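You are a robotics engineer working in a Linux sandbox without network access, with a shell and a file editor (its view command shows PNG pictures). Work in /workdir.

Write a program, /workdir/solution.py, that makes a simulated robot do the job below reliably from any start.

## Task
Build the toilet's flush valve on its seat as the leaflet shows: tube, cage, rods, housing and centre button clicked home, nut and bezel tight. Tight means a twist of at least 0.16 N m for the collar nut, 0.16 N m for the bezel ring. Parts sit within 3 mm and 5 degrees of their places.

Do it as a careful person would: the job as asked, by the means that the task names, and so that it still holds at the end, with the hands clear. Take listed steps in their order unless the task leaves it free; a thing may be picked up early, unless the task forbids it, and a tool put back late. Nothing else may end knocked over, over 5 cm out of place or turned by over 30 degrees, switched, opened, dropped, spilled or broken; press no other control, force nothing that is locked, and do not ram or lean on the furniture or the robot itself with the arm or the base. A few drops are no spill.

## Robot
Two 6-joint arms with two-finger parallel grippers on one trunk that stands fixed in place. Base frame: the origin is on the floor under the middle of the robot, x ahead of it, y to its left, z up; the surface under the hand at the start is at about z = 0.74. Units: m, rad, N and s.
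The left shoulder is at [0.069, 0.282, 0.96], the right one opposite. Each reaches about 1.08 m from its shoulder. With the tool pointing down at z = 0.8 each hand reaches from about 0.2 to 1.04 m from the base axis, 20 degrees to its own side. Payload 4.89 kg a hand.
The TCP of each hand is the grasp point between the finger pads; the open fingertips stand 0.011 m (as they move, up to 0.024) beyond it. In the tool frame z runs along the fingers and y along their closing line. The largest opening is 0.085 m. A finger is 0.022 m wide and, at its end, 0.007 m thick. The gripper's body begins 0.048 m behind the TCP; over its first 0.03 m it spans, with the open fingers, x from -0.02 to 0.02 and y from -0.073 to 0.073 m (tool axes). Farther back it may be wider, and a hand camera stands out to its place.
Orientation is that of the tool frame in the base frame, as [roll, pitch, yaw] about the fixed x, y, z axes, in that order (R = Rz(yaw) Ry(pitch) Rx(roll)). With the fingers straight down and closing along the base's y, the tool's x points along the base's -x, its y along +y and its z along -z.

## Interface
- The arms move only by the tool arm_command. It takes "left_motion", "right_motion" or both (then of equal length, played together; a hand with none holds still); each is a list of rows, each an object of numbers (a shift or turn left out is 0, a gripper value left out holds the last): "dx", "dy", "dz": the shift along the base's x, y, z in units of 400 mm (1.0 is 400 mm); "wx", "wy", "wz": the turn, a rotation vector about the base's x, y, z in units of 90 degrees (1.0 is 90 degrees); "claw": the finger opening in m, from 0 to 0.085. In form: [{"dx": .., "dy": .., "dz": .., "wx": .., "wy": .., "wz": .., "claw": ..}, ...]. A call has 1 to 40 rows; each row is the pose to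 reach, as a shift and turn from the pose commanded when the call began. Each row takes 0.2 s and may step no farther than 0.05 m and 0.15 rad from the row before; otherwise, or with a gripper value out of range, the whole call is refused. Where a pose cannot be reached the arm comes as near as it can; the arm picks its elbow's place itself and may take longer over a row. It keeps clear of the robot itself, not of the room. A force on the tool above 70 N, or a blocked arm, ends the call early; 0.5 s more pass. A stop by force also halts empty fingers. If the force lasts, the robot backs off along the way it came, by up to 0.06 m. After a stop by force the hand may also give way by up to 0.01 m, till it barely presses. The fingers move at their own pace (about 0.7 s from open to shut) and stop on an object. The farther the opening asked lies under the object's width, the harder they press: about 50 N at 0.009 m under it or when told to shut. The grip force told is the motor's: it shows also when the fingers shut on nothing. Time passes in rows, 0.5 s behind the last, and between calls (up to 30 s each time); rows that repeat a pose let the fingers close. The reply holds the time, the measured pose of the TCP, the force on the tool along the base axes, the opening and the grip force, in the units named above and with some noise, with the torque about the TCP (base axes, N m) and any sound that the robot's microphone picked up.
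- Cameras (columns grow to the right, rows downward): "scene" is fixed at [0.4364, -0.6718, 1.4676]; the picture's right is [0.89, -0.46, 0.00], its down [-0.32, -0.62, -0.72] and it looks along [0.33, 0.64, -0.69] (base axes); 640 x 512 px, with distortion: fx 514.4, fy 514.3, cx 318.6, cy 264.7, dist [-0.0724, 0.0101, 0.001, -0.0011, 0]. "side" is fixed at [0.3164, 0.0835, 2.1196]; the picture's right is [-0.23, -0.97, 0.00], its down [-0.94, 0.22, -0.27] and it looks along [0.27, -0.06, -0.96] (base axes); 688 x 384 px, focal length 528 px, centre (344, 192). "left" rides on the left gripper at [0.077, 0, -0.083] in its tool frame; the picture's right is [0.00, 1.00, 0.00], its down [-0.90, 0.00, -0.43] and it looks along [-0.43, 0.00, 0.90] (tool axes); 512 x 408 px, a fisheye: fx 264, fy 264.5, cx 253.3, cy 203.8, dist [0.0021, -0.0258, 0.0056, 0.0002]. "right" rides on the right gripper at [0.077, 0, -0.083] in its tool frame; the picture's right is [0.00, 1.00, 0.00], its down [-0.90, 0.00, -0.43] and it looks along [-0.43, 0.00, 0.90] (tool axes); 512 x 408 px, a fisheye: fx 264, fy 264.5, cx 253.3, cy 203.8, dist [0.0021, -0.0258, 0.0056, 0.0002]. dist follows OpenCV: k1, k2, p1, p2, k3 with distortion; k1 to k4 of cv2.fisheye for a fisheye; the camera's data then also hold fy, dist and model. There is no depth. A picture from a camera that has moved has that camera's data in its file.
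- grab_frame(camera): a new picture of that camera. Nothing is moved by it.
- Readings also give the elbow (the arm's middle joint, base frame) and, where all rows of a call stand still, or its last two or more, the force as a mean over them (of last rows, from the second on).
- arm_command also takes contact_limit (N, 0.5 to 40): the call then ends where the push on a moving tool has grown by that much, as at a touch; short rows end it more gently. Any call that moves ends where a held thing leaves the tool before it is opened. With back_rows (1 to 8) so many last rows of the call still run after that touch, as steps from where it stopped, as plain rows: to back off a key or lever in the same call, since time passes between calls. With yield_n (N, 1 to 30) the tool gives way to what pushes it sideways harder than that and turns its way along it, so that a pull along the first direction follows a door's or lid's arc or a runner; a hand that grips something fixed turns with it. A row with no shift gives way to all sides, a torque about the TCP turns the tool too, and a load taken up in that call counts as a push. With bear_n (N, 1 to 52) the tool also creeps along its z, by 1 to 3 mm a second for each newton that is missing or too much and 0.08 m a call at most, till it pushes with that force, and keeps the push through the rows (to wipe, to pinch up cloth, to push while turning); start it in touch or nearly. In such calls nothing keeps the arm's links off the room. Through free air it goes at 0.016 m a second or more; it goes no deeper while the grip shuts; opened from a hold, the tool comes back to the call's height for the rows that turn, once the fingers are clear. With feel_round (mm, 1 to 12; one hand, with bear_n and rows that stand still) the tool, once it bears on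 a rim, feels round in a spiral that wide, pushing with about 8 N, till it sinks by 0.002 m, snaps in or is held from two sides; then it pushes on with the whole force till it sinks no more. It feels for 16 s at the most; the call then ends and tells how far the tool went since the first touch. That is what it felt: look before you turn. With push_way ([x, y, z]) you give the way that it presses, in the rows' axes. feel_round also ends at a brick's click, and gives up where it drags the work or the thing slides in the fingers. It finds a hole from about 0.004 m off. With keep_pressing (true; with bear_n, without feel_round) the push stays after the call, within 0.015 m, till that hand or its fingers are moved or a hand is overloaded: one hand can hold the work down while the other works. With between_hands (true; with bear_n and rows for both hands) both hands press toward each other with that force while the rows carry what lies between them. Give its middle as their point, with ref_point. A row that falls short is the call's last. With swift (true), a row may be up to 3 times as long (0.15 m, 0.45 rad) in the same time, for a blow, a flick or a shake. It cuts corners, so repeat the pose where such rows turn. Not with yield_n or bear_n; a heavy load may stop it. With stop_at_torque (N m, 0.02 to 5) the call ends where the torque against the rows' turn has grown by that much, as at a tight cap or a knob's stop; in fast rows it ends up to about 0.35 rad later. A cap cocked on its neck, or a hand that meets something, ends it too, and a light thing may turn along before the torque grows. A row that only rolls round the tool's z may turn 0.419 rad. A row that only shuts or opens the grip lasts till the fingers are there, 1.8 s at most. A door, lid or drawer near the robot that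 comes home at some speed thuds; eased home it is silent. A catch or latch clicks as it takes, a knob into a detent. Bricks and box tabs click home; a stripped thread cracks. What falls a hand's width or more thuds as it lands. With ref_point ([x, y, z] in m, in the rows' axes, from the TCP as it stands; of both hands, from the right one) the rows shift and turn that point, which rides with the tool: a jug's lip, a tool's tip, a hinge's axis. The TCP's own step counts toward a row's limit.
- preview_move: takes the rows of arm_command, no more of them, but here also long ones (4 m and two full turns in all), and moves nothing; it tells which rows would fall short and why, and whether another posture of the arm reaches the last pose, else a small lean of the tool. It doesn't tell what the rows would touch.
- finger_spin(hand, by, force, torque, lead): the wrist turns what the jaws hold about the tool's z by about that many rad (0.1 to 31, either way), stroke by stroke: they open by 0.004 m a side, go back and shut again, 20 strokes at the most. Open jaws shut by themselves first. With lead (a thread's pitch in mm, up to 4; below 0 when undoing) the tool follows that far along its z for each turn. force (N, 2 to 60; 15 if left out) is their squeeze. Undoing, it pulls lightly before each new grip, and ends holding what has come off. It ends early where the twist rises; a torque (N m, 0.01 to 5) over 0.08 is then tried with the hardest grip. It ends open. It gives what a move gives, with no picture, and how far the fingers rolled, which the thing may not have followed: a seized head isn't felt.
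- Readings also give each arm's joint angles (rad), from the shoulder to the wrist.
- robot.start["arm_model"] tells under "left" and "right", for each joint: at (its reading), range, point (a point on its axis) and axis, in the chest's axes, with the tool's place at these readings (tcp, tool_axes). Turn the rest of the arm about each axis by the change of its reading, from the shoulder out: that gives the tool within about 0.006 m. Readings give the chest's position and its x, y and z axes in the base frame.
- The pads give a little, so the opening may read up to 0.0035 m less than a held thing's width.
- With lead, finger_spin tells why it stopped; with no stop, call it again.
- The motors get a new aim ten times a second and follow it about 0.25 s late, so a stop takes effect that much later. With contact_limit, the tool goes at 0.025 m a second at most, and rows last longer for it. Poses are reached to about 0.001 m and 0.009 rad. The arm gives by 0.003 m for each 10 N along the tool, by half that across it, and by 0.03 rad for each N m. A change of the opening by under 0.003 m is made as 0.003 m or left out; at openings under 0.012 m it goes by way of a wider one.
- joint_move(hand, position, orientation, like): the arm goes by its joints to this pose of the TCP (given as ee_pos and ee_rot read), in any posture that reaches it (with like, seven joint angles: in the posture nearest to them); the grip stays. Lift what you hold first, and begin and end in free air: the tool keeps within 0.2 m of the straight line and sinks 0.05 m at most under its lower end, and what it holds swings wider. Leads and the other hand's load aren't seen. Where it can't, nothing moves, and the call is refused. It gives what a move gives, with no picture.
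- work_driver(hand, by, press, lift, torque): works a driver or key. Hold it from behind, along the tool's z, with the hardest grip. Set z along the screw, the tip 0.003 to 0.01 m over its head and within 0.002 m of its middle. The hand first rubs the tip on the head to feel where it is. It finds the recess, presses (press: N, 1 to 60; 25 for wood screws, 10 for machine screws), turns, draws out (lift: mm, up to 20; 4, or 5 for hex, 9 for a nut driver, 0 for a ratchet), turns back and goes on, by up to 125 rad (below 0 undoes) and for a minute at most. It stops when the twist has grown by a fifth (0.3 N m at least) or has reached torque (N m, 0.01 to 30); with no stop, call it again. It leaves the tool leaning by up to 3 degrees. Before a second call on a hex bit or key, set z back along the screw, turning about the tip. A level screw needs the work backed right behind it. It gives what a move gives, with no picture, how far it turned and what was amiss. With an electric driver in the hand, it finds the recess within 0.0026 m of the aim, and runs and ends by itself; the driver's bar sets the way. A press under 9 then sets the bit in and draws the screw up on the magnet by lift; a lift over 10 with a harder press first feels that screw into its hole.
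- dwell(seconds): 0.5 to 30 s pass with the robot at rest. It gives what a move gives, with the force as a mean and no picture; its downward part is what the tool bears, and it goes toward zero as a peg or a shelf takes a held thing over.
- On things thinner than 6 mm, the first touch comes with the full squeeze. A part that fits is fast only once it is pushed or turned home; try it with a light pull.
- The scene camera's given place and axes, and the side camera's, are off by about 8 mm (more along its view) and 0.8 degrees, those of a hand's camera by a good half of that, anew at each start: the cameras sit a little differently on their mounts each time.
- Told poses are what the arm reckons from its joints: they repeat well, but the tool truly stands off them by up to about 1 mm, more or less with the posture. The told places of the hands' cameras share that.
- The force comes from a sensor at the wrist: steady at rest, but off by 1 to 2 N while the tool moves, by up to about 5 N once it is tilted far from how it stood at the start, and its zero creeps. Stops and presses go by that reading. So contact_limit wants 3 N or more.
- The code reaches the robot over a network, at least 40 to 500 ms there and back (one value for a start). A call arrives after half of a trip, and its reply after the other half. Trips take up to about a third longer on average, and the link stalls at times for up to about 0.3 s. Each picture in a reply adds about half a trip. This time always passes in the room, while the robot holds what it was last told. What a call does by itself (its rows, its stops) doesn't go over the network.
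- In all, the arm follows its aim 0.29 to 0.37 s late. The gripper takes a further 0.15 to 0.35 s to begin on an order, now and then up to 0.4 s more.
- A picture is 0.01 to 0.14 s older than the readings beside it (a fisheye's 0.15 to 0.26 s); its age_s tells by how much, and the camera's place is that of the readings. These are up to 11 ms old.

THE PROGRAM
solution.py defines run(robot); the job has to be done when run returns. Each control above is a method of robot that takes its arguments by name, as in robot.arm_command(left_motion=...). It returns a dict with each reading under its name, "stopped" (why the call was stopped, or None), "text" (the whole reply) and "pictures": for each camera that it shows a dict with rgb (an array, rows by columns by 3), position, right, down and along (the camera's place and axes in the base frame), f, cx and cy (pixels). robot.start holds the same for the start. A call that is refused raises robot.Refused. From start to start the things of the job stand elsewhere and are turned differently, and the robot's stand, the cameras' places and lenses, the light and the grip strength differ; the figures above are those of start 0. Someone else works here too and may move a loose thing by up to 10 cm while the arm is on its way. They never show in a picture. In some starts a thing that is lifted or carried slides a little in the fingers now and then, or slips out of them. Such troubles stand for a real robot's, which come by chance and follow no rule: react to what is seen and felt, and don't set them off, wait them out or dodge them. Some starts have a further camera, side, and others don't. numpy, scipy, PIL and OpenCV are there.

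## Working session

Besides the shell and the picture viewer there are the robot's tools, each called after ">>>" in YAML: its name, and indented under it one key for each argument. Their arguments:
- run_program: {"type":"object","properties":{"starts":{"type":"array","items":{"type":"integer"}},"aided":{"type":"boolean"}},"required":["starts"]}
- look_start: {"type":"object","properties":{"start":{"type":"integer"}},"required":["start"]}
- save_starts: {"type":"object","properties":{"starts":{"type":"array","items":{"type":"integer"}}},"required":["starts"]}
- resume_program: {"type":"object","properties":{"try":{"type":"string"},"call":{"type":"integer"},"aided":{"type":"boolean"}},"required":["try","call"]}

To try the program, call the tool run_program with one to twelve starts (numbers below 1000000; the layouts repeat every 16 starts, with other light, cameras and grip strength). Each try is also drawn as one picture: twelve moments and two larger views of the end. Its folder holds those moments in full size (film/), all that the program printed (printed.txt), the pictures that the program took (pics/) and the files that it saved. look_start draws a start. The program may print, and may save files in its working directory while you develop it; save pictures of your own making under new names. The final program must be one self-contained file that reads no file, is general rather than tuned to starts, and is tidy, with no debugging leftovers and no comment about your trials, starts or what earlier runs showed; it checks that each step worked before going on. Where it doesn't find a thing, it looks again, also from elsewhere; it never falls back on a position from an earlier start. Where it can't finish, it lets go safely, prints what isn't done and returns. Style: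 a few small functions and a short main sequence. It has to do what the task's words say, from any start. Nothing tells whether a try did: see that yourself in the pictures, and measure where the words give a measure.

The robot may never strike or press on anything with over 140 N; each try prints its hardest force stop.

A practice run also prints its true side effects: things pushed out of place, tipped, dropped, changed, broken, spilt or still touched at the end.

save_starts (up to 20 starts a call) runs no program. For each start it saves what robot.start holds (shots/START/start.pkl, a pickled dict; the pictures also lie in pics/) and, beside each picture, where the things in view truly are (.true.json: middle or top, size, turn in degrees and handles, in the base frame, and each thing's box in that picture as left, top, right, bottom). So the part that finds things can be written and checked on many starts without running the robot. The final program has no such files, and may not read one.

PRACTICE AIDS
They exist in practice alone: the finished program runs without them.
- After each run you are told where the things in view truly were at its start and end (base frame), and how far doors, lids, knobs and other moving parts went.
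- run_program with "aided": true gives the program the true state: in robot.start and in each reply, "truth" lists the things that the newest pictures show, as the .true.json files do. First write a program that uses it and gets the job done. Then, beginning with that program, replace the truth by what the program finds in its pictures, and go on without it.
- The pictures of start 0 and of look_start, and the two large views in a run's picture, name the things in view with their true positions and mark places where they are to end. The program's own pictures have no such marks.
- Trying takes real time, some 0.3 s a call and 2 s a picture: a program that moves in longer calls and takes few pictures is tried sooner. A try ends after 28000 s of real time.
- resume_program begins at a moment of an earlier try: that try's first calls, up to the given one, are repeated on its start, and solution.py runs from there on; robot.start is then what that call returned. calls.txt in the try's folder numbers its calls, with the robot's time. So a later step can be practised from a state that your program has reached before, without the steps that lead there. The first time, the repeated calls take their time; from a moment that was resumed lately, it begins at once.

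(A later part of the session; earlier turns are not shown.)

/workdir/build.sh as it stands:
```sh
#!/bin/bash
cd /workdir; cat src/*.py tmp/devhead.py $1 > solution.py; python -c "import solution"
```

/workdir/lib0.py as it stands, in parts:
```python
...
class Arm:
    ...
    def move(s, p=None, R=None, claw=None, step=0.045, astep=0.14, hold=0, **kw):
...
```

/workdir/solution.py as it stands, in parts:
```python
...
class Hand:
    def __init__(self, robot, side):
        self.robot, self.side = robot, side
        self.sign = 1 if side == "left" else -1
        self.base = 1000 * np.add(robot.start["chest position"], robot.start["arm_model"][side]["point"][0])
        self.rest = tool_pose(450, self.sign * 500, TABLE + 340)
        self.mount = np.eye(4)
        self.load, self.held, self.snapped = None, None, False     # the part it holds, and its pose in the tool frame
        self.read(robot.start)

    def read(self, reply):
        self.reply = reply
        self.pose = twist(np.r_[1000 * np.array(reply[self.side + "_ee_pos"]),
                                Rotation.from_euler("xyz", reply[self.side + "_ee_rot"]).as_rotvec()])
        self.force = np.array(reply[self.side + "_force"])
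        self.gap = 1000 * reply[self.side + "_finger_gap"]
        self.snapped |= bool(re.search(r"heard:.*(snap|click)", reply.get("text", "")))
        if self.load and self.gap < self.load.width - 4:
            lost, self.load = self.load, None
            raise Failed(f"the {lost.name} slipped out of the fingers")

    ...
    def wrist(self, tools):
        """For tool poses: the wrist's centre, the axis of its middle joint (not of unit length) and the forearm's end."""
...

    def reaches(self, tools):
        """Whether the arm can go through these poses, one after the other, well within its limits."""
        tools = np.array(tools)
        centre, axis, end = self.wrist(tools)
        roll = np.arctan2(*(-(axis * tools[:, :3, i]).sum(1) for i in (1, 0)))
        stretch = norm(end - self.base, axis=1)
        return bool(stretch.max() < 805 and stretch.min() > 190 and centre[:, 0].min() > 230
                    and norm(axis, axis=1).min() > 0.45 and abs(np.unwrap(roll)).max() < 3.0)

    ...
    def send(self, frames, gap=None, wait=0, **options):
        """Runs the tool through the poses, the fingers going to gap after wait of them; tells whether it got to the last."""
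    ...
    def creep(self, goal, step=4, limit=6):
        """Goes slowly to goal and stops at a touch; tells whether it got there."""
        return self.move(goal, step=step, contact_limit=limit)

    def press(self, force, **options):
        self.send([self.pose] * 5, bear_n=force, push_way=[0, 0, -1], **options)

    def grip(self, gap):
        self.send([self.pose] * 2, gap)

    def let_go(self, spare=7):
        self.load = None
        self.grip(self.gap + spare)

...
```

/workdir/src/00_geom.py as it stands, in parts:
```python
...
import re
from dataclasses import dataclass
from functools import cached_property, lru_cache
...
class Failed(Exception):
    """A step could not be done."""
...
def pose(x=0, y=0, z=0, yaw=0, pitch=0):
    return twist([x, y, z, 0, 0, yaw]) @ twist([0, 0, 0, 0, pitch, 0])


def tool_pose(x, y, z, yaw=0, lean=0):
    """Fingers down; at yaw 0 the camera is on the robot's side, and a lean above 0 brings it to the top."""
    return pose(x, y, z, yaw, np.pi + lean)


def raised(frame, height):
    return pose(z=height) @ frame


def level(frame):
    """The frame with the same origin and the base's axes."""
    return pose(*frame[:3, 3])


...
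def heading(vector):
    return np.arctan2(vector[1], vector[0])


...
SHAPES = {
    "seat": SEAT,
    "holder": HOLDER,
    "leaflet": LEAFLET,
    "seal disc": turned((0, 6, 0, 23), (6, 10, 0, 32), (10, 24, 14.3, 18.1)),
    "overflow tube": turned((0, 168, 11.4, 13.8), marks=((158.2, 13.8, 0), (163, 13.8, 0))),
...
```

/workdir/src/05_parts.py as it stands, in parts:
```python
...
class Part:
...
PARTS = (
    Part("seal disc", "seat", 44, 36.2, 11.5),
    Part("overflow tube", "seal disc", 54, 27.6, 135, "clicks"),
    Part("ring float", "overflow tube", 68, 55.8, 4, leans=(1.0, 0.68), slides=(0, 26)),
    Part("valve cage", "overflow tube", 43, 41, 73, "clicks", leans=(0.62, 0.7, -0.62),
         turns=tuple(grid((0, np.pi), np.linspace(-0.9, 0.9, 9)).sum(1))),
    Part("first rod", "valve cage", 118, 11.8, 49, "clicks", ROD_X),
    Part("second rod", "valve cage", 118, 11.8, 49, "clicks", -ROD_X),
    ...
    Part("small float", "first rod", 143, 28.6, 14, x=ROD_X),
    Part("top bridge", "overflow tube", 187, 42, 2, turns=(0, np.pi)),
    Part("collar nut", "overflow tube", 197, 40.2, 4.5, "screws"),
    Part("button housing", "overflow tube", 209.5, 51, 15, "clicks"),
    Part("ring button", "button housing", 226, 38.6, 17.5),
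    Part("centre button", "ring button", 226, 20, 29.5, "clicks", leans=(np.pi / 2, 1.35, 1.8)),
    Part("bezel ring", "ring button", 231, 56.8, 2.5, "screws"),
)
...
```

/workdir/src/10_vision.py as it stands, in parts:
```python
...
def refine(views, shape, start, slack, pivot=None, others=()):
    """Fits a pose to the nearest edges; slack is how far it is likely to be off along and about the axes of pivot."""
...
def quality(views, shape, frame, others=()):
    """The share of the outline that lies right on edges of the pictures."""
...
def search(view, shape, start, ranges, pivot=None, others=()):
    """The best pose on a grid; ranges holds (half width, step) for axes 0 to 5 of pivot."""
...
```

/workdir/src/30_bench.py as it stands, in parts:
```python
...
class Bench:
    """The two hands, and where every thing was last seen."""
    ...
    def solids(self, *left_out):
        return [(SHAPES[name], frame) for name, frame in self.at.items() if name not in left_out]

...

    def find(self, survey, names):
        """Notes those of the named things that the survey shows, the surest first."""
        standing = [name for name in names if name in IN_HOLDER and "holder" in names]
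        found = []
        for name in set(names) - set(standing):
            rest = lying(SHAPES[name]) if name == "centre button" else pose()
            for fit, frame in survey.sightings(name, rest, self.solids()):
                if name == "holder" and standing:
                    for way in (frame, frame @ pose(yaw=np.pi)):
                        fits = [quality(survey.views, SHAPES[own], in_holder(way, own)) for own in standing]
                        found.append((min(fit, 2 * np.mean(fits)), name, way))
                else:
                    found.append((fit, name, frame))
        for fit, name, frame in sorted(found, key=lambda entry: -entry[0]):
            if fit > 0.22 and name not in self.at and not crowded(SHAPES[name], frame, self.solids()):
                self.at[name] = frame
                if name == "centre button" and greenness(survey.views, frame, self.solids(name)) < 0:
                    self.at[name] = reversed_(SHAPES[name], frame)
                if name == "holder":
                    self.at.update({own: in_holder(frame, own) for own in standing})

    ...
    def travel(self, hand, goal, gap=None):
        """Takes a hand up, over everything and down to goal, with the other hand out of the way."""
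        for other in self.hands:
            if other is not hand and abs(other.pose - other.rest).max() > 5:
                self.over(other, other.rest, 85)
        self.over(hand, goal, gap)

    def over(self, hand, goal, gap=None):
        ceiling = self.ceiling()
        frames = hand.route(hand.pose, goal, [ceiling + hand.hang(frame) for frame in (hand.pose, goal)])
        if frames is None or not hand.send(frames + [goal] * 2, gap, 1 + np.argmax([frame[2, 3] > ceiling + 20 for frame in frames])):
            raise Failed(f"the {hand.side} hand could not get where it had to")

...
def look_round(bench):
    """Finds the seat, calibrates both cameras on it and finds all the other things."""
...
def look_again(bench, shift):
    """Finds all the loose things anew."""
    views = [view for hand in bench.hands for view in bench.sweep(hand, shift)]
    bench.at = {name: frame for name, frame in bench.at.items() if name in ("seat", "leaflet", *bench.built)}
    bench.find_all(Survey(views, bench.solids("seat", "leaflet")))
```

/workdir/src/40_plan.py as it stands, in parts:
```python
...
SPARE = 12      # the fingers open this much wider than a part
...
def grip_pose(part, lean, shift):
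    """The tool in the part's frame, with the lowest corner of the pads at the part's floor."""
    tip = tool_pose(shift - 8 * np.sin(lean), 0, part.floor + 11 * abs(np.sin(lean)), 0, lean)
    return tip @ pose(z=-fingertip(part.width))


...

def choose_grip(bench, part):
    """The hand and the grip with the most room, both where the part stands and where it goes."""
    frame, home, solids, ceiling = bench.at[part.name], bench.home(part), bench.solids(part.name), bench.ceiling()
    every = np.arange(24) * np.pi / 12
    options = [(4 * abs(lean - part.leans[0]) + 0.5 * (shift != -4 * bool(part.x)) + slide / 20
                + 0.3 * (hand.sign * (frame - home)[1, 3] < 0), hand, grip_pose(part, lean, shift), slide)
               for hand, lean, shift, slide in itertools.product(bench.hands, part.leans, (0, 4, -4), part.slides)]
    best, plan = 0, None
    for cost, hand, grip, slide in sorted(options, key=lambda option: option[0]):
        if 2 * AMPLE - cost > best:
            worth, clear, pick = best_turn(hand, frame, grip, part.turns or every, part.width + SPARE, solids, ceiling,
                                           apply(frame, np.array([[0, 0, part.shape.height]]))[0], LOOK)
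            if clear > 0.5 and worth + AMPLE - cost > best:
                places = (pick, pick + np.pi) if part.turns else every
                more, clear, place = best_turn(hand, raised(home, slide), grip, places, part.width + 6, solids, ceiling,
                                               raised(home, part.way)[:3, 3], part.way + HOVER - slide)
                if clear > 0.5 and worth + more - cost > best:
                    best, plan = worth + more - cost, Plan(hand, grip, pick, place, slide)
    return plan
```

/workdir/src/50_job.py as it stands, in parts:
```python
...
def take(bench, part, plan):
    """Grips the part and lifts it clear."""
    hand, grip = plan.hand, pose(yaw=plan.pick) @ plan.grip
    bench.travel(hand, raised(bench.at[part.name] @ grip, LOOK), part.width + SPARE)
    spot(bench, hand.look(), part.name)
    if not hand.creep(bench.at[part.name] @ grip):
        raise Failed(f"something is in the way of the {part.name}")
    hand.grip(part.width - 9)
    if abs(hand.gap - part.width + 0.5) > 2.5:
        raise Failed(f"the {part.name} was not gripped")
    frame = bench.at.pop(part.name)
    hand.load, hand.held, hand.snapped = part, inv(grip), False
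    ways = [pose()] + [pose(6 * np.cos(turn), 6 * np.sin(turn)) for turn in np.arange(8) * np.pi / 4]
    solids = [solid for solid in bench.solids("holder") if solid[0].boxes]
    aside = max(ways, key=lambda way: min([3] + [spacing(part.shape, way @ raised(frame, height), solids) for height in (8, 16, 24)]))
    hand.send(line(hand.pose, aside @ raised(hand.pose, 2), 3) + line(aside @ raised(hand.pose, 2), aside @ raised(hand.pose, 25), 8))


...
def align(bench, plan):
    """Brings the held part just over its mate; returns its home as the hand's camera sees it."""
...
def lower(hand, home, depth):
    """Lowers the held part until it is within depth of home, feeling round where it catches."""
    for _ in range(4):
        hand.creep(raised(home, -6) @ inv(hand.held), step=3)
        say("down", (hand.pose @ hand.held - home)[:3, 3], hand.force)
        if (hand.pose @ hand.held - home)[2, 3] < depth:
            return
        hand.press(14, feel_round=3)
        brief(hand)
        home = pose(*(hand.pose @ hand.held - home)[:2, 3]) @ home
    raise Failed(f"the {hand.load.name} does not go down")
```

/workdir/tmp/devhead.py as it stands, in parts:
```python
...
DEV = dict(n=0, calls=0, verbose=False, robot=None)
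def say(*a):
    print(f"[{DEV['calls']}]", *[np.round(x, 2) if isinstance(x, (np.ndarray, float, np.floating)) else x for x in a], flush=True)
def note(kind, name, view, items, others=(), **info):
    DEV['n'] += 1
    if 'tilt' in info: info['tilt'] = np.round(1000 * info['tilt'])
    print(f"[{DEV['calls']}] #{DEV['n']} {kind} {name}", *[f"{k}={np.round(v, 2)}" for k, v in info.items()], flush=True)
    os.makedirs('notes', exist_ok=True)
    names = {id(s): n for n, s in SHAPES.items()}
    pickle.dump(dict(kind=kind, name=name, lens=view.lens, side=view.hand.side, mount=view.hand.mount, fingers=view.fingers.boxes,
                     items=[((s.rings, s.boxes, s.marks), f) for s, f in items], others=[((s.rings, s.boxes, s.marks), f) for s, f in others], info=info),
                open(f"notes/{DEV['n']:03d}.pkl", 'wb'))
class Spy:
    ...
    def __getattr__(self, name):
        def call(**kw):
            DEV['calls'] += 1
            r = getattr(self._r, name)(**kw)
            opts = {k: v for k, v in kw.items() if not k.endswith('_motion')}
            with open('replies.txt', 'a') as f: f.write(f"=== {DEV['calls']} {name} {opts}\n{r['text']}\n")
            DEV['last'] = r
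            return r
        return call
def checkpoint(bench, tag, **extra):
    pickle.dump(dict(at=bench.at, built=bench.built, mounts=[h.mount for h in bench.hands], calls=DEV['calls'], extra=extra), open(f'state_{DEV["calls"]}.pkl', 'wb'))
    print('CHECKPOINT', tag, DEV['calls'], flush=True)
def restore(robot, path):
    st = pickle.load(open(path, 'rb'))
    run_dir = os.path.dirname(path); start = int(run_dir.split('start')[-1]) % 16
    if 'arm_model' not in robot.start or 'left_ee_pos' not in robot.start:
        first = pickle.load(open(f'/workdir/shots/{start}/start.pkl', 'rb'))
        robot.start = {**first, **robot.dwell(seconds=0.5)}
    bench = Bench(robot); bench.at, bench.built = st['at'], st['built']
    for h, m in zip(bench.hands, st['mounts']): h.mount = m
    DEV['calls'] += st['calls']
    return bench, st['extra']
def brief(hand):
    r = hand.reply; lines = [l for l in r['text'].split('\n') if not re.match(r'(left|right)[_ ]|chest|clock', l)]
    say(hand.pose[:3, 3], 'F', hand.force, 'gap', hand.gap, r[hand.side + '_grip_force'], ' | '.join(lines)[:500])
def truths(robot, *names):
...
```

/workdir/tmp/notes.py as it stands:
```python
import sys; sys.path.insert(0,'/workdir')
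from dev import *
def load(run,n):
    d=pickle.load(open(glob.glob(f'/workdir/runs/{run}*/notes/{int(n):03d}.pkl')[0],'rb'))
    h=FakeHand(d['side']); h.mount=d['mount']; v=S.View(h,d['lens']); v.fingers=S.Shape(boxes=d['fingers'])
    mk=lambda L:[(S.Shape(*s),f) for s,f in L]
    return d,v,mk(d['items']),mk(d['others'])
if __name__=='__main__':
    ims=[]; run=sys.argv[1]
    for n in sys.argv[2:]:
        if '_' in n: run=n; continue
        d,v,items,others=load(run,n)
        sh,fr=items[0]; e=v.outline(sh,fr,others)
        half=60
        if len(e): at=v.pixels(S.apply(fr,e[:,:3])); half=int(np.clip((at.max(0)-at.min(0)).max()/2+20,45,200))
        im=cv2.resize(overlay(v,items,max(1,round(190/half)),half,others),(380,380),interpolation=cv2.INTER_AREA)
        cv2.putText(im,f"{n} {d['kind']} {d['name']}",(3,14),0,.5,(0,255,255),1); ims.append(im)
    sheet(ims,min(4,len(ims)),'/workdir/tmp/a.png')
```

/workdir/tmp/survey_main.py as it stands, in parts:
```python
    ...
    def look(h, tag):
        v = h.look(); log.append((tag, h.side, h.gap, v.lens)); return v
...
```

```bash
cd /workdir && sed -i 's/"overflow tube", 187,/"overflow tube", 186,/; s/"overflow tube", 197,/"overflow tube", 196,/; s/"valve cage", 118,/"valve cage", 117.5,/' src/05_parts.py && cat > tmp/main1.py <<'E'

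def run(robot):
    robot = Spy(robot)
    bench, ex = restore(robot, '/workdir/runs/015_start4/state_210.pkl')
    DEV['calls'] = 256
    hand = bench.hands[1]
    for f in (10, 20):
        rows = [hand.pose @ pose(yaw=0.04 * i) for i in range(0, 12)]
        hand.send(rows[:1] * 3 + rows, bear_n=f, push_way=[0, 0, -1]); brief(hand); say('torque', hand.reply['right_wrist_torque'])
    hand.grip(50); hand.send([raised(hand.pose, 30)] * 3)
    bench.built = [p.name for p in PARTS[:11]]
    for part in PARTS[:11]: bench.at[part.name] = bench.home(part)
    look_again(bench, 0)
    say({k: np.round(v[:3, 3]).tolist() for k, v in bench.at.items() if k not in bench.built})
    checkpoint(bench, 'surveyed')
    for part in PARTS[11:]:
      for attempt in range(3):
        try:
            plan = choose_grip(bench, part)
            hand = plan.hand
            say(part.name, hand.side)
            take(bench, part, plan); brief(hand)
            home = align(bench, plan)
            checkpoint(bench, 'over ' + part.name, home=home, held=hand.held, side=hand.side)
            lower(hand, home, 30)
            checkpoint(bench, 'down ' + part.name, home=home, held=hand.held, side=hand.side)
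            if part.joint == 'screws': return
            if part.joint == 'clicks':
                for force in (14, 20, 26, 32):
                    if hand.snapped: break
                    hand.creep(raised(hand.pose, -force / 2 - 4), step=1.5, limit=force); brief(hand); say('foot', (hand.pose @ hand.held - home)[:3, 3])
            hand.let_go()
            bench.at[part.name] = bench.home(part); bench.built.append(part.name)
            hand.move(raised(hand.pose, 40), step=10)
            v = hand.look(); note('end', part.name, v, [(part.shape, bench.home(part))], bench.solids(part.name))
            checkpoint(bench, 'done ' + part.name)
            break
        except Failed as e:
            say('FAILED', str(e))
            if hand.load: return
            look_again(bench, 0)
            say({k: np.round(v[:3, 3]).tolist() for k, v in bench.at.items() if k not in bench.built})
E
./build.sh tmp/main1.py
```

```text
(no output)
```

>>> resume_program:
  try: "020_start4"
  call: 256

```text
start 4: the program ran to its end; ended at 1063 s after 123 calls; force stops 0; side effects: dual bezel is still touched; picture: runs/021_start4/film.png
truly, at the start (base frame, m): seal disc middle [0.787, 0.125, 0.752], turned 27.0 degrees; ring float middle [0.475, 0.111, 0.755], turned 146.0 degrees; stop collar middle [0.808, 0.391, 0.748], turned 38.0 degrees; small float middle [0.807, 0.271, 0.756], turned 175.0 degrees; slider weight middle [0.505, 0.372, 0.751], turned -139.0 degrees; top bridge middle [0.798, -0.066, 0.745], turned -175.0 degrees; ring button middle [0.483, -0.125, 0.754], turned -109.0 degrees; overflow tube middle [0.618, 0.386, 0.83], turned -61.0 degrees; valve cage middle [0.492, 0.238, 0.786], turned -2.0 degrees; guide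 rod middle [0.642, 0.344, 0.787], turned -61.0 degrees; guide rod middle [0.662, 0.308, 0.787], turned -61.0 degrees; collar nut middle [0.724, -0.311, 0.746], turned -117.0 degrees; button housing middle [0.556, -0.173, 0.756], turned 96.0 degrees; centre button middle [0.506, -0.041, 0.75], turned 79.0 degrees; bezel ring middle [0.723, -0.171, 0.747], turned 113.0 degrees; parts holder middle [0.639, 0.35, 0.751], turned -61.0 degrees
truly, at the end (base frame, m): seal disc middle [0.62, 0.049, 0.796], turned -26.0 degrees; stop collar middle [0.62, 0.088, 0.875], turned -50.0 degrees; small float middle [0.62, 0.088, 0.899], turned 100.0 degrees; slider weight middle [0.62, 0.013, 0.878], turned -70.0 degrees; top bridge middle [0.62, 0.05, 0.931], turned -90.0 degrees; ring button middle [0.62, 0.051, 0.98], turned -94.0 degrees; overflow tube middle [0.62, 0.05, 0.878], turned -164.0 degrees; valve cage middle [0.62, 0.05, 0.829], turned -90.0 degrees; guide rod middle [0.62, 0.013, 0.899], turned 15.0 degrees; guide rod middle [0.62, 0.087, 0.899], turned -106.0 degrees; collar nut middle [0.62, 0.05, 0.942], turned -91.0 degrees; button housing middle [0.62, 0.05, 0.966], turned 145.0 degrees; centre button middle [0.62, 0.051, 0.985], turned 75.0 degrees; bezel ring middle [0.62, 0.051, 0.984], turned 124.0 degrees; parts holder middle [0.639, 0.35, 0.751], turned -61.0 degrees; leaflet middle [0.981, -0.046, 0.873], turned -89.0 degrees
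d button housing
CHECKPOINT done button housing 335
[335] ring button right
[337] #8 spot ring button fit=0.49 moved=[-0.34  0.64 -0.  ]
[340] [ 482.  -124.   804.6] F [-0.7 -0.1 -0.3] gap 37.8 46.7 
[342] #9 held ring button fit=[0.47 0.47] moved=[-0.29  0.61  0.17] tilt=[ -1. -12.   0.]
[342] #10 mate button housing fit=0.47 moved=[-1.01  0.42  0.  ] tilt=[ 1. -2. -0.]
[344] #11 held ring button fit=[0.56 0.55] moved=[-0.03  0.05 -0.  ] tilt=[-0. -1. -0.]
[344] #12 mate button housing fit=0.49 moved=[-0.73  0.31 -0.  ] tilt=[ 1. -2. -0.]
CHECKPOINT over ring button 345
[346] down [-0.11  0.21 -0.33] [-0.8 -0.6  0.9]
CHECKPOINT down ring button 346
[349] #13 end ring button
CHECKPOINT done ring button 349
[349] centre button left
[352] #14 spot centre button fit=0.47 moved=[ 0.28 -0.92 -0.  ]
[355] [504.9 -19.1 795.2] F [ 0.3  0.6 -0.9] gap 19.9 47.9 
[358] #15 held centre button fit=[0.43 0.37] moved=[-0.38  0.6   0.94] tilt=[-0. 23. -0.]
[358] #16 mate ring button fit=0.06 moved=[-0.35 -0.29  0.  ] tilt=[-0. -0. -0.]
[360] #17 held centre button fit=[0.48 0.46] moved=[ 0.02 -0.06  0.29] tilt=[ 0. 10. -0.]
[360] #18 mate ring button fit=0.25 moved=[-0.94  0.89 -0.  ] tilt=[-0. -0. -0.]
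CHECKPOINT over centre button 361
[362] down [ 0.19 -0.25  0.77] [-3.7  0.1 -0.5]
CHECKPOINT down centre button 362
[363] [ 629.5   68.3 1008.2] F [-3.5  0.2  0.7] gap 19.5 48.2 stopped in row 7 (left hand): the force on the tool changed by as much as was asked; the commanded pose now lies on the row's line, as far along as the tool got
[363] foot [-0.25 -0.26  0.74]
[364] [ 629.3   68.2 1007.4] F [-4.2 -0.2 -3.2] gap 19.5 47.1 heard: snap | stopped in row 9 (left hand): the force on the tool changed by as much as was asked; the commanded pose now lies on the row's line, as far along as the tool got
[364] foot [-0.57 -0.37 -0.03]
[367] #19 end centre button
CHECKPOINT done centre button 367
[367] bezel ring right
[370] #20 spot bezel ring fit=0.54 moved=[0.29 0.14 0.02]
[373] [ 723.1 -170.7  787.2] F [-0.8  0.1 -1.1] gap 58.1 42.5 
[375] #21 held bezel ring fit=[0.39 0.41] moved=[ 0.18  0.4  -1.23] tilt=[ -1. -14.  -0.]
[375] #22 mate ring button fit=0.37 moved=[-0.52  0.3  -0.  ] tilt=[ 0.  0. -0.]
[377] #23 held bezel ring fit=[0.39 0.4 ] moved=[ 0.3   0.13 -0.07] tilt=[-0. -3.  0.]
[377] #24 mate ring button fit=0.46 moved=[-0.87 -0.08 -0.01] tilt=[ 0.  0. -0.]
CHECKPOINT over bezel ring 378
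[379] down [-0.31  0.03  7.26] [-0.9  0.5  0.3]
CHECKPOINT down bezel ring 379
```

```bash
cd /workdir && head -32 runs/021_start4/printed.txt | cut -c1-230; python tmp/notes.py 021_start4 6 7 13 17 18 19 23 24
```

```text
[257] [620.3  51.  960.4] F [-1.8 -0.3  7.8] gap 40.6 41.1 
[257] torque [0.0, -0.07, 0.04]
[258] [620.8  50.7 959.6] F [-5.6 -2.5 20.6] gap 39.8 39.2 
[258] torque [-0.3, -0.18, 0.13]
[286] {'seat': [620.0, 51.0, 740.0], 'leaflet': [884.0, -48.0, 740.0], 'holder': [638.0, 349.0, 740.0], 'bezel ring': [723.0, -171.0, 740.0], 'button housing': [555.0, -172.0, 740.0], 'centre button': [502.0, -59.0, 750.0], 'ring 
CHECKPOINT surveyed 286
[286] button housing right
[288] #1 spot button housing fit=0.49 moved=[0.49 0.32 0.03]
[291] [ 555.8 -172.1  800.7] F [-1.1  0.1  0. ] gap 50.7 47.5 
[292] FAILED the button housing slipped out of the fingers
[318] {'seat': [620.0, 51.0, 740.0], 'leaflet': [884.0, -48.0, 740.0], 'holder': [638.0, 349.0, 740.0], 'bezel ring': [723.0, -171.0, 740.0], 'button housing': [540.0, -176.0, 740.0], 'centre button': [502.0, -59.0, 750.0], 'ring 
[318] button housing right
[320] #2 spot button housing fit=0.53 moved=[0.12 0.45 0.02]
[323] [ 539.9 -176.   800.2] F [-0.9 -0.4 -0.5] gap 50.3 47.0 
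[325] #3 held button housing fit=[0.47 0.46] moved=[-0.02  0.81 -0.51] tilt=[  1. -19.   0.]
[325] #4 mate overflow tube fit=0.5 moved=[-0.12  0.79  0.  ] tilt=[0. 0. 0.]
[327] #5 held button housing fit=[0.51 0.51] moved=[ 0.03 -0.02 -0.09] tilt=[ 1. -1. -0.]
[327] #6 mate overflow tube fit=0.53 moved=[-0.02  0.47  0.  ] tilt=[ 0. -0. -0.]
CHECKPOINT over button housing 328
[329] down [-0.01  0.08  2.55] [-1.7  0.4  1.1]
CHECKPOINT down button housing 329
[330] [620.7  50.9 986.9] F [-1.2 -0.4  2.7] gap 50.3 46.7 stopped in row 10 (right hand): the force on the tool changed by as much as was asked; the commanded pose now lies on the row's line, as far along as the tool got
[330] foot [-0.15 -0.08  2.45]
[331] [620.6  50.9 986.9] F [-0.6 -0.5  2.6] gap 50.3 46.4 stopped in row 13 (right hand): the force on the tool changed by as much as was asked; the commanded pose now lies on the row's line, as far along as the tool got
[331] foot [-0.17 -0.08  2.44]
[332] [620.6  51.  985.3] F [-1.4 -0.9  1.8] gap 50.3 47.8 heard: snap | stopped in row 16 (right hand): the force on the tool changed by as much as was asked; the commanded pose now lies on the row's line, as far along as the too
[332] foot [-0.16  0.07  0.84]
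[335] #7 end button housing
CHECKPOINT done button housing 335
[335] ring button right
[337] #8 spot ring button fit=0.49 moved=[-0.34  0.64 -0.  ]
[340] [ 482.  -124.   804.6] F [-0.7 -0.1 -0.3] gap 37.8 46.7 
```

View /workdir/tmp/a.png

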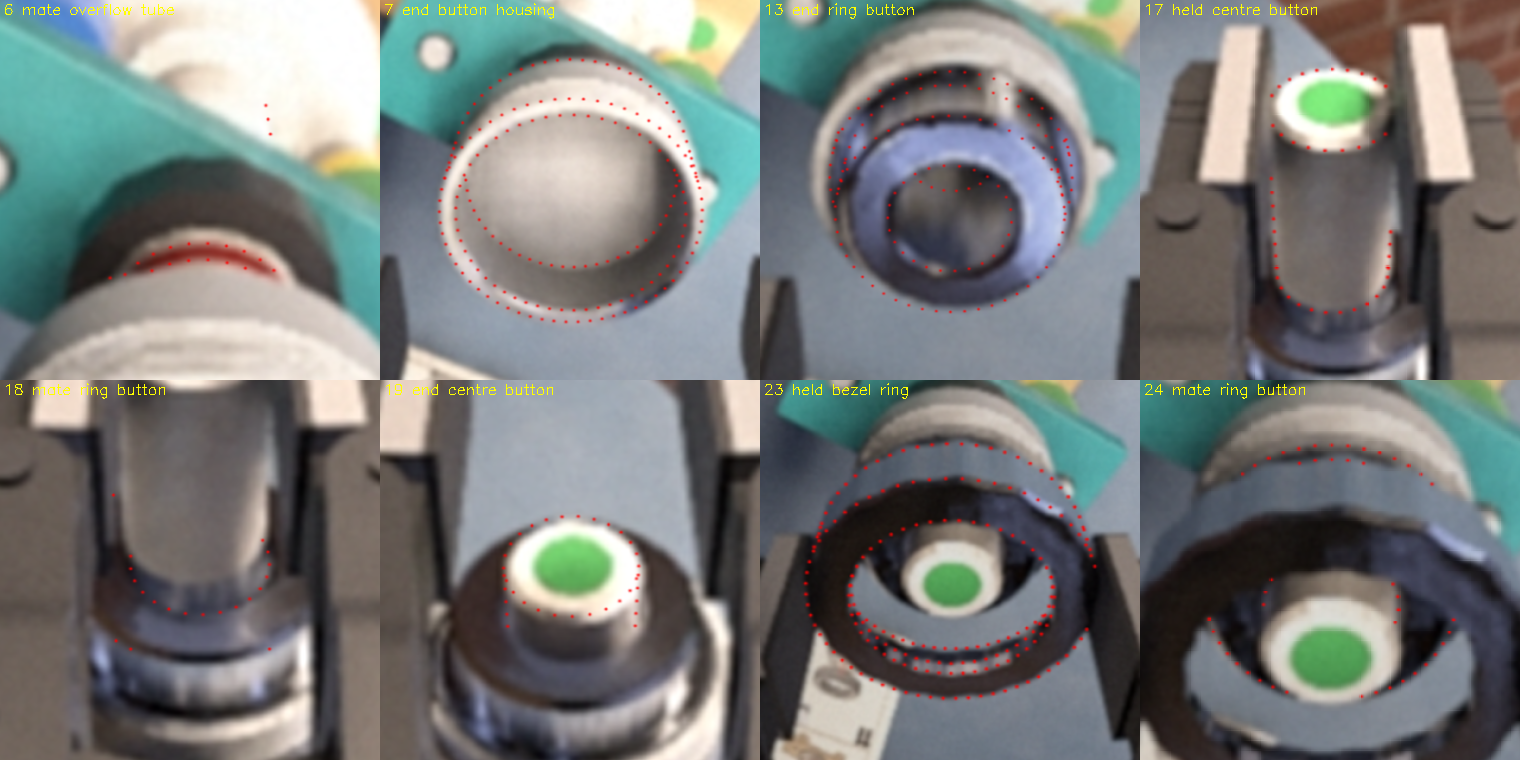

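```bash
cd /workdir
cat > tmp/main1.py <<'E'

def run(robot):
    robot = Spy(robot)
    bench, ex = restore(robot, '/workdir/runs/021_start4/state_379.pkl')
    hand = bench.hands[1]
    N = ('bezel ring', 'button housing', 'overflow tube')
    tests = [(20, .1), (20, .15), (20, .2), (20, .25), (20, .3), (20, .4), (30, .3), (30, .4), (30, .5), (30, .7)]
    x, y = hand.pose[:2, 3]
    truths(robot, *N)
    while tests:
        if hand.reply['right_joint angles'][-1] > 1.5:
            here = hand.pose
            hand.grip(68)
            back = -2.8 - hand.reply['right_joint angles'][-1]
            hand.send([raised(here, 20)] + [raised(here, 20) @ pose(yaw=a) for a in np.linspace(0, back, 18)] + [raised(here, 20) @ pose(yaw=back)] * 2)
            hand.move(tool_pose(x, y, here[2, 3] + .3, heading((here @ pose(yaw=back))[:, 1]) - np.pi / 2), step=6)
            hand.grip(48)
        f, t = tests[0]; z = hand.pose[2, 3]; a = hand.reply['right_joint angles'][-1]
        rows = [hand.pose @ pose(yaw=0.1 * i) for i in range(0, 15)]
        done = hand.send(rows[:1] * 3 + rows, bear_n=f, push_way=[0, 0, -1], stop_at_torque=t)
        say(f, t, 'STOP' if not done else '', hand.pose[:3, 3], hand.force, hand.reply['right_wrist_torque'][2], hand.reply['right_joint angles'][-1] - a, re.findall('heard.*', hand.reply['text']))
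        truths(robot, *N)
        if not done or len(tests) < 8: tests.pop(0)
        if DEV['calls'] > 480: break
E
sed -i 's/^    say(. ; ..join(f"{n}: z {seen\[n\]\[.centre.\]\[2\]} yaw {seen\[n\]\[.yaw.\]}".*/    say(" ; ".join(f"{n[:4]} {seen[n]['"'centre'"'][2]} {seen[n]['"'yaw'"']}" for n in names if n in seen))/' tmp/devhead.py; tail -2 tmp/devhead.py; ./build.sh tmp/main1.py
```

```text
        if all(n in seen for n in names): break
    say(" ; ".join(f"{n[:4]} {seen[n]['centre'][2]} {seen[n]['yaw']}" for n in names if n in seen))
```

>>> resume_program:
  try: "021_start4"
  call: 379
  aided: true

```text
start 4: the program ran to its end; ended at 1104 s after 29 calls; force stops 1, the hardest at 107 N; side effects: dual bridge is still touched; dual cup is still touched; picture: runs/022_start4/film.png
truly, at the start (base frame, m): seal disc middle [0.787, 0.125, 0.752], turned 27.0 degrees; ring float middle [0.475, 0.111, 0.755], turned 146.0 degrees; stop collar middle [0.808, 0.391, 0.748], turned 38.0 degrees; small float middle [0.807, 0.271, 0.756], turned 175.0 degrees; slider weight middle [0.505, 0.372, 0.751], turned -139.0 degrees; top bridge middle [0.798, -0.066, 0.745], turned -175.0 degrees; ring button middle [0.483, -0.125, 0.754], turned -109.0 degrees; overflow tube middle [0.618, 0.386, 0.83], turned -61.0 degrees; valve cage middle [0.492, 0.238, 0.786], turned -2.0 degrees; guide rod middle [0.642, 0.344, 0.787], turned -61.0 degrees; guide rod middle [0.662, 0.308, 0.787], turned -61.0 degrees; collar nut middle [0.724, -0.311, 0.746], turned -117.0 degrees; button housing middle [0.556, -0.173, 0.756], turned 96.0 degrees; centre button middle [0.506, -0.041, 0.75], turned 79.0 degrees; bezel ring middle [0.723, -0.171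, 0.747], turned 113.0 degrees; parts holder middle [0.639, 0.35, 0.751], turned -61.0 degrees
truly, at the end (base frame, m): seal disc middle [0.617, 0.048, 0.802], turned -16.0 degrees; stop collar middle [0.621, 0.092, 0.875], turned -47.0 degrees; small float middle [0.623, 0.093, 0.899], turned 104.0 degrees; slider weight middle [0.621, 0.018, 0.881], turned -70.0 degrees; top bridge middle [0.624, 0.058, 0.933], turned -94.0 degrees; ring button middle [0.483, -0.125, 0.754], turned -109.0 degrees; overflow tube middle [0.622, 0.055, 0.883], turned -154.0 degrees; valve cage middle [0.62, 0.052, 0.831], turned -89.0 degrees; guide rod middle [0.621, 0.019, 0.902], turned 4.0 degrees; guide rod middle [0.623, 0.093, 0.899], turned -111.0 degrees; collar nut middle [0.626, 0.06, 0.947], turned -81.0 degrees; button housing middle [0.627, 0.062, 0.97], turned 118.0 degrees; centre button middle [0.628, 0.064, 0.989], turned 84.0 degrees; bezel ring middle [0.723, -0.171, 0.747], turned 113.0 degrees; leaflet middle [0.981, -0.046, 0.873], turned -89.0 degrees; parts holder middle [0.639, 0.35, 0.751], turned -61.0 degrees
[380] beze 0.747 113.0 ; butt 0.966 102.0 ; over 0.879 -170.0
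[381] 20 0.1  [ 659.    43.1 1098.5] [-0.5 -0.2 -0.3] 0.03 1.4 []
[382] beze 0.747 113.0 ; butt 0.966 102.0 ; over 0.879 -170.0
[383] 20 0.1  [ 658.7   42.1 1019.7] [-1.1 -1.2  5.3] 0.05 1.4 []
[384] beze 0.747 113.0 ; butt 0.967 100.0 ; over 0.879 -171.0
[389] 20 0.1 STOP [659.7  42.6 958.3] [ 0.1 -0.3  3. ] 0.01 0.73 []
[390] beze 0.747 113.0 ; butt 0.966 100.0 ; over 0.879 -171.0
[391] 20 0.15 STOP [660.   41.3 937.2] [ 0.9 -0.6  3.5] 0.04 0.43 []
[392] beze 0.747 113.0 ; butt 0.97 98.0 ; over 0.883 -174.0
[393] 20 0.2 STOP [660.7  40.  936.6] [ 0.4 -1.   4. ] 0.04 0.02 []
[394] beze 0.747 113.0 ; butt 0.969 96.0 ; over 0.882 -176.0
[395] 20 0.25 STOP [661.7  38.2 935.8] [ 0.8 -0.3  4.6] 0.02 0.05 []
[396] beze 0.747 113.0 ; butt 0.969 95.0 ; over 0.882 -177.0
[397] 20 0.3 STOP [662.6  35.4 935.2] [-0.6 -1.8  4.7] 0.03 0.06 []
[398] beze 0.747 113.0 ; butt 0.969 97.0 ; over 0.882 -175.0
[399] 20 0.4 STOP [664.6  34.2 935.2] [-0.4 -1.9  3.7] 0.03 0.1 []
[400] beze 0.747 113.0 ; butt 0.969 100.0 ; over 0.882 -172.0
[401] 30 0.3 STOP [664.4  31.8 932.7] [-1.1 -2.   5.7] 0.09 -0.01 []
[402] beze 0.747 113.0 ; butt 0.968 99.0 ; over 0.882 -173.0
[403] 30 0.4 STOP [664.8  29.3 930.5] [-0.6 -2.   6.7] 0.05 0.06 []
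[404] beze 0.747 113.0 ; butt 0.968 106.0 ; over 0.881 -166.0
[405] 30 0.5 STOP [666.2  26.  928.9] [ 0.7 -2.1  5.1] 0.07 0.16 []
[406] beze 0.747 113.0 ; butt 0.969 114.0 ; over 0.882 -158.0
[407] 30 0.7 STOP [667.9  21.1 925.8] [ 0.8 -2.9  4.5] 0.15 0.13 []
[408] beze 0.747 113.0 ; butt 0.97 118.0 ; over 0.883 -154.0
```

```bash
cd /workdir
python - <<'E'
p='src/20_hand.py'; s=open(p).read()
s=s.replace('''        self.load, self.held, self.snapped = None, None, False     # the part it holds, and its pose in the tool frame
''','''        self.load, self.held = None, None   # the part it holds, and that part's pose in the tool frame
        self.clicks = 0                     # clicks heard to take in its calls, less those heard to come undone
''')
s=s.replace('''        self.snapped |= bool(re.search(r"heard:.*(snap|click)", reply.get("text", "")))
        if self.load and self.gap < self.load.width - 4:
''','''        sounds = "".join(re.findall(r"heard:.*", reply.get("text", "")))
        self.clicks += sounds.count("snap") - sounds.count("pop")
        if self.load and (self.gap < self.load.width - 4 or "left the tool" in reply["text"]):
''')
s=s.replace('''    def reaches(self, tools):
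        """Whether the arm can go through these poses, one after the other, well within its limits."""
        tools = np.array(tools)
        centre, axis, end = self.wrist(tools)
        roll = np.arctan2(*(-(axis * tools[:, :3, i]).sum(1) for i in (1, 0)))
''','''    def roll(self, tools):
        """How far the tool can turn about its z before its last joint is in the middle of its range."""
        return np.arctan2(*(-(self.wrist(tools)[1] * tools[..., :3, i]).sum(-1) for i in (1, 0)))

    def reaches(self, tools):
        """Whether the arm can go through these poses, one after the other, well within its limits."""
        tools = np.array(tools)
        centre, axis, end = self.wrist(tools)
''')
s=s.replace("abs(np.unwrap(roll)).max() < 3.0","abs(np.unwrap(self.roll(tools))).max() < 3.0")
s=s.replace('''    def press(self, force, **options):
        self.send([self.pose] * 5, bear_n=force, push_way=[0, 0, -1], **options)
''','''    def press(self, force):
        """Pushes down until the force is reached; the arm gives by up to half a mm for each N."""
        self.creep(raised(self.pose, -force / 2 - 4), 1.8, force)

    def bear(self, frames, force, **options):
        """Runs through the poses while it bears down; this leaves the arm's aim some mm below the tool."""
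        return self.send(frames, bear_n=force, push_way=[0, 0, -1], **options)
''')
open(p,'w').write(s)

p='src/05_parts.py'; s=open(p).read()
s=s.replace('"overflow tube", 209.5,','"overflow tube", 210,').replace('196, 40.2, 4.5','196, 40.4, 5.5').replace("226, 38.6,","226, 38.2,").replace("231, 56.8, 2.5","231, 57.5, 3")
s+='''PRESSED = {"overflow tube": (168, 16), "valve cage": (71, 50), "first rod": (82.6, 0), "second rod": (82.6, 0),
           "button housing": (32, 41), "centre button": (38, 0)}    # the face that the fingertips push on, and their opening
'''
open(p,'w').write(s)

p='src/40_plan.py'; s=open(p).read()
s=s.replace('''def choose_grip(bench, part):
    """The hand and the grip with the most room, both where the part stands and where it goes."""
    frame, home, solids, ceiling = bench.at[part.name], bench.home(part), bench.solids(part.name), bench.ceiling()
''','''def choose_grip(bench, part, home):
    """The hand and the grip with the most room, both where the part stands and where it goes."""
    frame, solids, ceiling = bench.at[part.name], bench.solids(part.name), bench.ceiling()
''')
open(p,'w').write(s)

p='src/00_geom.py'; s=open(p).read()
s=s.replace("from dataclasses import dataclass","from dataclasses import dataclass, replace")
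open(p,'w').write(s)

p='src/30_bench.py'; s=open(p).read()
s=s.replace('''    def find(self''','''    def unclicked(self):
        """How many of the built parts' clicks have not been heard to take."""
        return sum(name in PRESSED for name in self.built) - sum(hand.clicks for hand in self.hands)

    def find(self''',1)
open(p,'w').write(s)

p='src/50_job.py'; s=open(p).read()
s=s.replace("hand.load, hand.held, hand.snapped = part, inv(grip), False","hand.load, hand.held = part, inv(grip)")
s=s.replace("hand.press(14, feel_round=3)","hand.bear([hand.pose] * 5, 12, feel_round=3)")
s+='''

def place(bench, part):
    """Takes a part to its place and lets it go there."""
    plan = part.name in bench.at and choose_grip(bench, part, bench.home(part))
    if not plan:
        raise Failed(f"the {part.name} was not found where it can be gripped")
    hand = plan.hand
    say(part.name, hand.side, "lean", np.arccos(-plan.grip[2, 2]), "slide", plan.slide)
    take(bench, part, plan)
    home = align(bench, plan)
    if plan.slide:
        hand.creep(raised(home, plan.slide) @ inv(hand.held), 3)
    else:
        lower(hand, home, {"rests": 1.8, "clicks": 4, "screws": 9}[part.joint])
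    for force in (22, 30) * (part.joint == "clicks"):
        if bench.unclicked() >= 0:
            hand.press(force)
            say("press", force, (hand.pose @ hand.held - home)[:3, 3], hand.force, bench.unclicked())
    bench.at[part.name] = bench.home(part)
    bench.built.append(part.name)
    hand.let_go()
    hand.move(raised(hand.pose, 40), step=15)
    check(bench, hand, part)
    return hand, home


# ---------------------------------------------------------------- making it fast

def press_top(bench, part):
    """Pushes a built part home with the fingertips."""
    height, gap = PRESSED[part.name]
    top = replace(part, floor=height, width=gap, leans=part.leans if part.turns else Part.leans)
    plan = choose_grip(bench, top, bench.at[part.name])
    if plan:
        hand, tool = plan.hand, bench.at[part.name] @ pose(yaw=plan.pick) @ plan.grip
        bench.travel(hand, raised(tool, 15), gap)
        hand.creep(raised(tool, -5), 3)
        for force in (28, 40):
            if bench.unclicked() > 0:
                hand.press(force)
                say("top", part.name, force, (hand.pose - tool)[:3, 3], hand.force, bench.unclicked())
        if bench.unclicked() > 0:
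            hand.bear([hand.pose] * 8, 52)
            say("top", part.name, 52, (hand.pose - tool)[:3, 3], hand.force, bench.unclicked())
        hand.send([raised(hand.pose, 45)] * 3)


def secure(bench, part):
    """Presses the built parts, the likeliest first, until every click has been heard."""
    clicking = [other for other in PARTS if other.name in bench.built and other.name in PRESSED]
    topmost = [other for other in clicking if not other.x and not other.turns][-1:]
    for other in sorted([other for other in clicking if other.x or other.turns][::-1] + topmost,
                        key=lambda other: (other is not part, other.name != part.mate)):
        if bench.unclicked() > 0:
            press_top(bench, other)
    if bench.unclicked() > 0:
        raise Failed(f"with the {part.name} on, a click is not home")


def screw(bench, hand, part, home):
    """Turns a part down its thread until it is tight. Bearing down on it keeps the tube from turning along."""
    seated = level(home) @ grip_pose(part, 0, 0)
    height, stops = 7, 0
    for stroke in range(9):
        tool = raised(seated, height)
        tool = tool @ pose(yaw=hand.roll(tool) - 2.8)
        turn = np.linspace(0, hand.roll(hand.pose) - 2.8, 18)
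        if stroke:
            hand.send([raised(hand.pose, 22) @ pose(yaw=angle) for angle in turn] + [raised(tool, 22)] * 2)
        else:
            bench.travel(hand, raised(tool, 15), part.width + SPARE)
        hand.move(tool, step=8)
        hand.grip(part.width - 10)
        if abs(hand.gap - part.width) > 3:
            raise Failed(f"the {part.name} was not gripped")
        step = 0.06 if stops else 0.15
        tight = not hand.bear([hand.pose @ pose(yaw=step * max(row - 2, 0)) for row in range(40)], 20, stop_at_torque=TIGHT)
        height = (hand.pose - seated)[2, 3]
        say("stroke", tight, height, hand.roll(hand.pose), hand.force, hand.reply[hand.side + "_wrist_torque"][2], re.findall("heard.*", hand.reply["text"]))
        checkpoint(bench, "stroke", home=home, side=hand.side, quiet=True)
        stops = (stops + 1) * (tight and height < 2)
        height = max(height + 0.4, 0)
        hand.let_go(SPARE)
        if stops == 2:
            hand.send([raised(hand.pose, 40)] * 3)
            return
    raise Failed(f"the {part.name} does not come tight")


def check(bench, hand, part):
    view, others = hand.look(), bench.solids(part.name)
    home = bench.home(part)
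    frame = search(view, part.shape, home, {2: (12, 0.5)}, None, others)
    frame = refine([view], part.shape, frame, (0.5, 0.5, 1, 0, 0, 0), None, others)
    note("check", part.name, view, [(part.shape, frame)], others, fit=quality([view], part.shape, frame, others), moved=(frame - home)[:3, 3])


# ---------------------------------------------------------------- the job

def build(bench, part):
    """Brings one part home, starting afresh where something goes wrong."""
    for attempt in range(5):
        try:
            hand, home = place(bench, part)
            if part.joint == "screws":
                screw(bench, hand, part, home)
                check(bench, hand, part)
            return secure(bench, part)
        except Failed as trouble:
            print(f"{trouble}; looking again")
            if part.name in bench.built or any(hand.load for hand in bench.hands):
                raise
            for hand in bench.hands:
                hand.let_go()
            look_again(bench, 30 * attempt * (-1) ** attempt)
            say({k: np.round(v[:3, 3]).astype(int).tolist() for k, v in bench.at.items() if k not in bench.built})
    raise Failed(f"the {part.name} could not be fitted")


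def run(robot):
    robot = Spy(robot)
    bench = Bench(robot)
    try:
        look_round(bench)
        say("missing", [name for name in SHAPES if name not in bench.at])
        for part in PARTS:
            checkpoint(bench, "before " + part.name, quiet=True)
            build(bench, part)
        for hand in bench.hands:
            bench.over(hand, hand.rest, 85)
        print("The valve is built.")
    except (Failed, robot.Refused) as trouble:
        print(f"Stopped: {trouble}. Not done: {', '.join(part.name for part in PARTS if part.name not in bench.built)}.")
    summary()
'''
s=s.replace('''

# ---------------------------------------------------------------- making it fast
''','''

# ---------------------------------------------------------------- making it fast

TIGHT = 0.22    # N m
''')
open(p,'w').write(s)

p='tmp/devhead.py'; s=open(p).read()
s=s.replace('''def say(*a):
    print(f"[{DEV['calls']}]", *[np.round(x, 2) if isinstance(x, (np.ndarray, float, np.floating)) else x for x in a], flush=True)
''','''import builtins
def log(*a):
    with open('log.txt', 'a') as f: builtins.print(f"[{DEV['calls']}]", *a, file=f)
def print(*a, **k):
    log('PRINT', *a); builtins.print(*a, **k)
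def say(*a):
    log(*[np.round(x, 2) if isinstance(x, (np.ndarray, float, np.floating)) else x for x in a])
def summary(): pass
''')
s=s.replace('''    print(f"[{DEV['calls']}] #{DEV['n']} {kind} {name}", *[f"{k}={np.round(v, 2)}" for k, v in info.items()], flush=True)''','''    log(f"#{DEV['n']} {kind} {name}", *[f"{k}={np.round(v, 2)}" for k, v in info.items()])''')
s=s.replace("print('CHECKPOINT', tag, DEV['calls'], flush=True)","log('CHECKPOINT', tag)")
s=s.replace("mounts=[h.mount for h in bench.hands],","mounts=[h.mount for h in bench.hands], clicks=[h.clicks for h in bench.hands], places=getattr(bench, 'places', None),")
s=s.replace("    DEV['calls'] += st['calls']","    for h, c in zip(bench.hands, st.get('clicks', (0, 0))): h.clicks = c\n    bench.places = st.get('places')\n    DEV['calls'] += st['calls']")
s=s.replace("            DEV['last'] = r\n","            DEV['last'] = r\n            for l in re.findall('heard.*|.*left the tool.*|.*force on the tool (?!changed).*|.*blocked.*|.*short.*', r['text']): log('  >>', l[:150])\n")
open(p,'w').write(s)
E
echo > tmp/none.py; ./build.sh tmp/none.py
```

```text
(no output)
```

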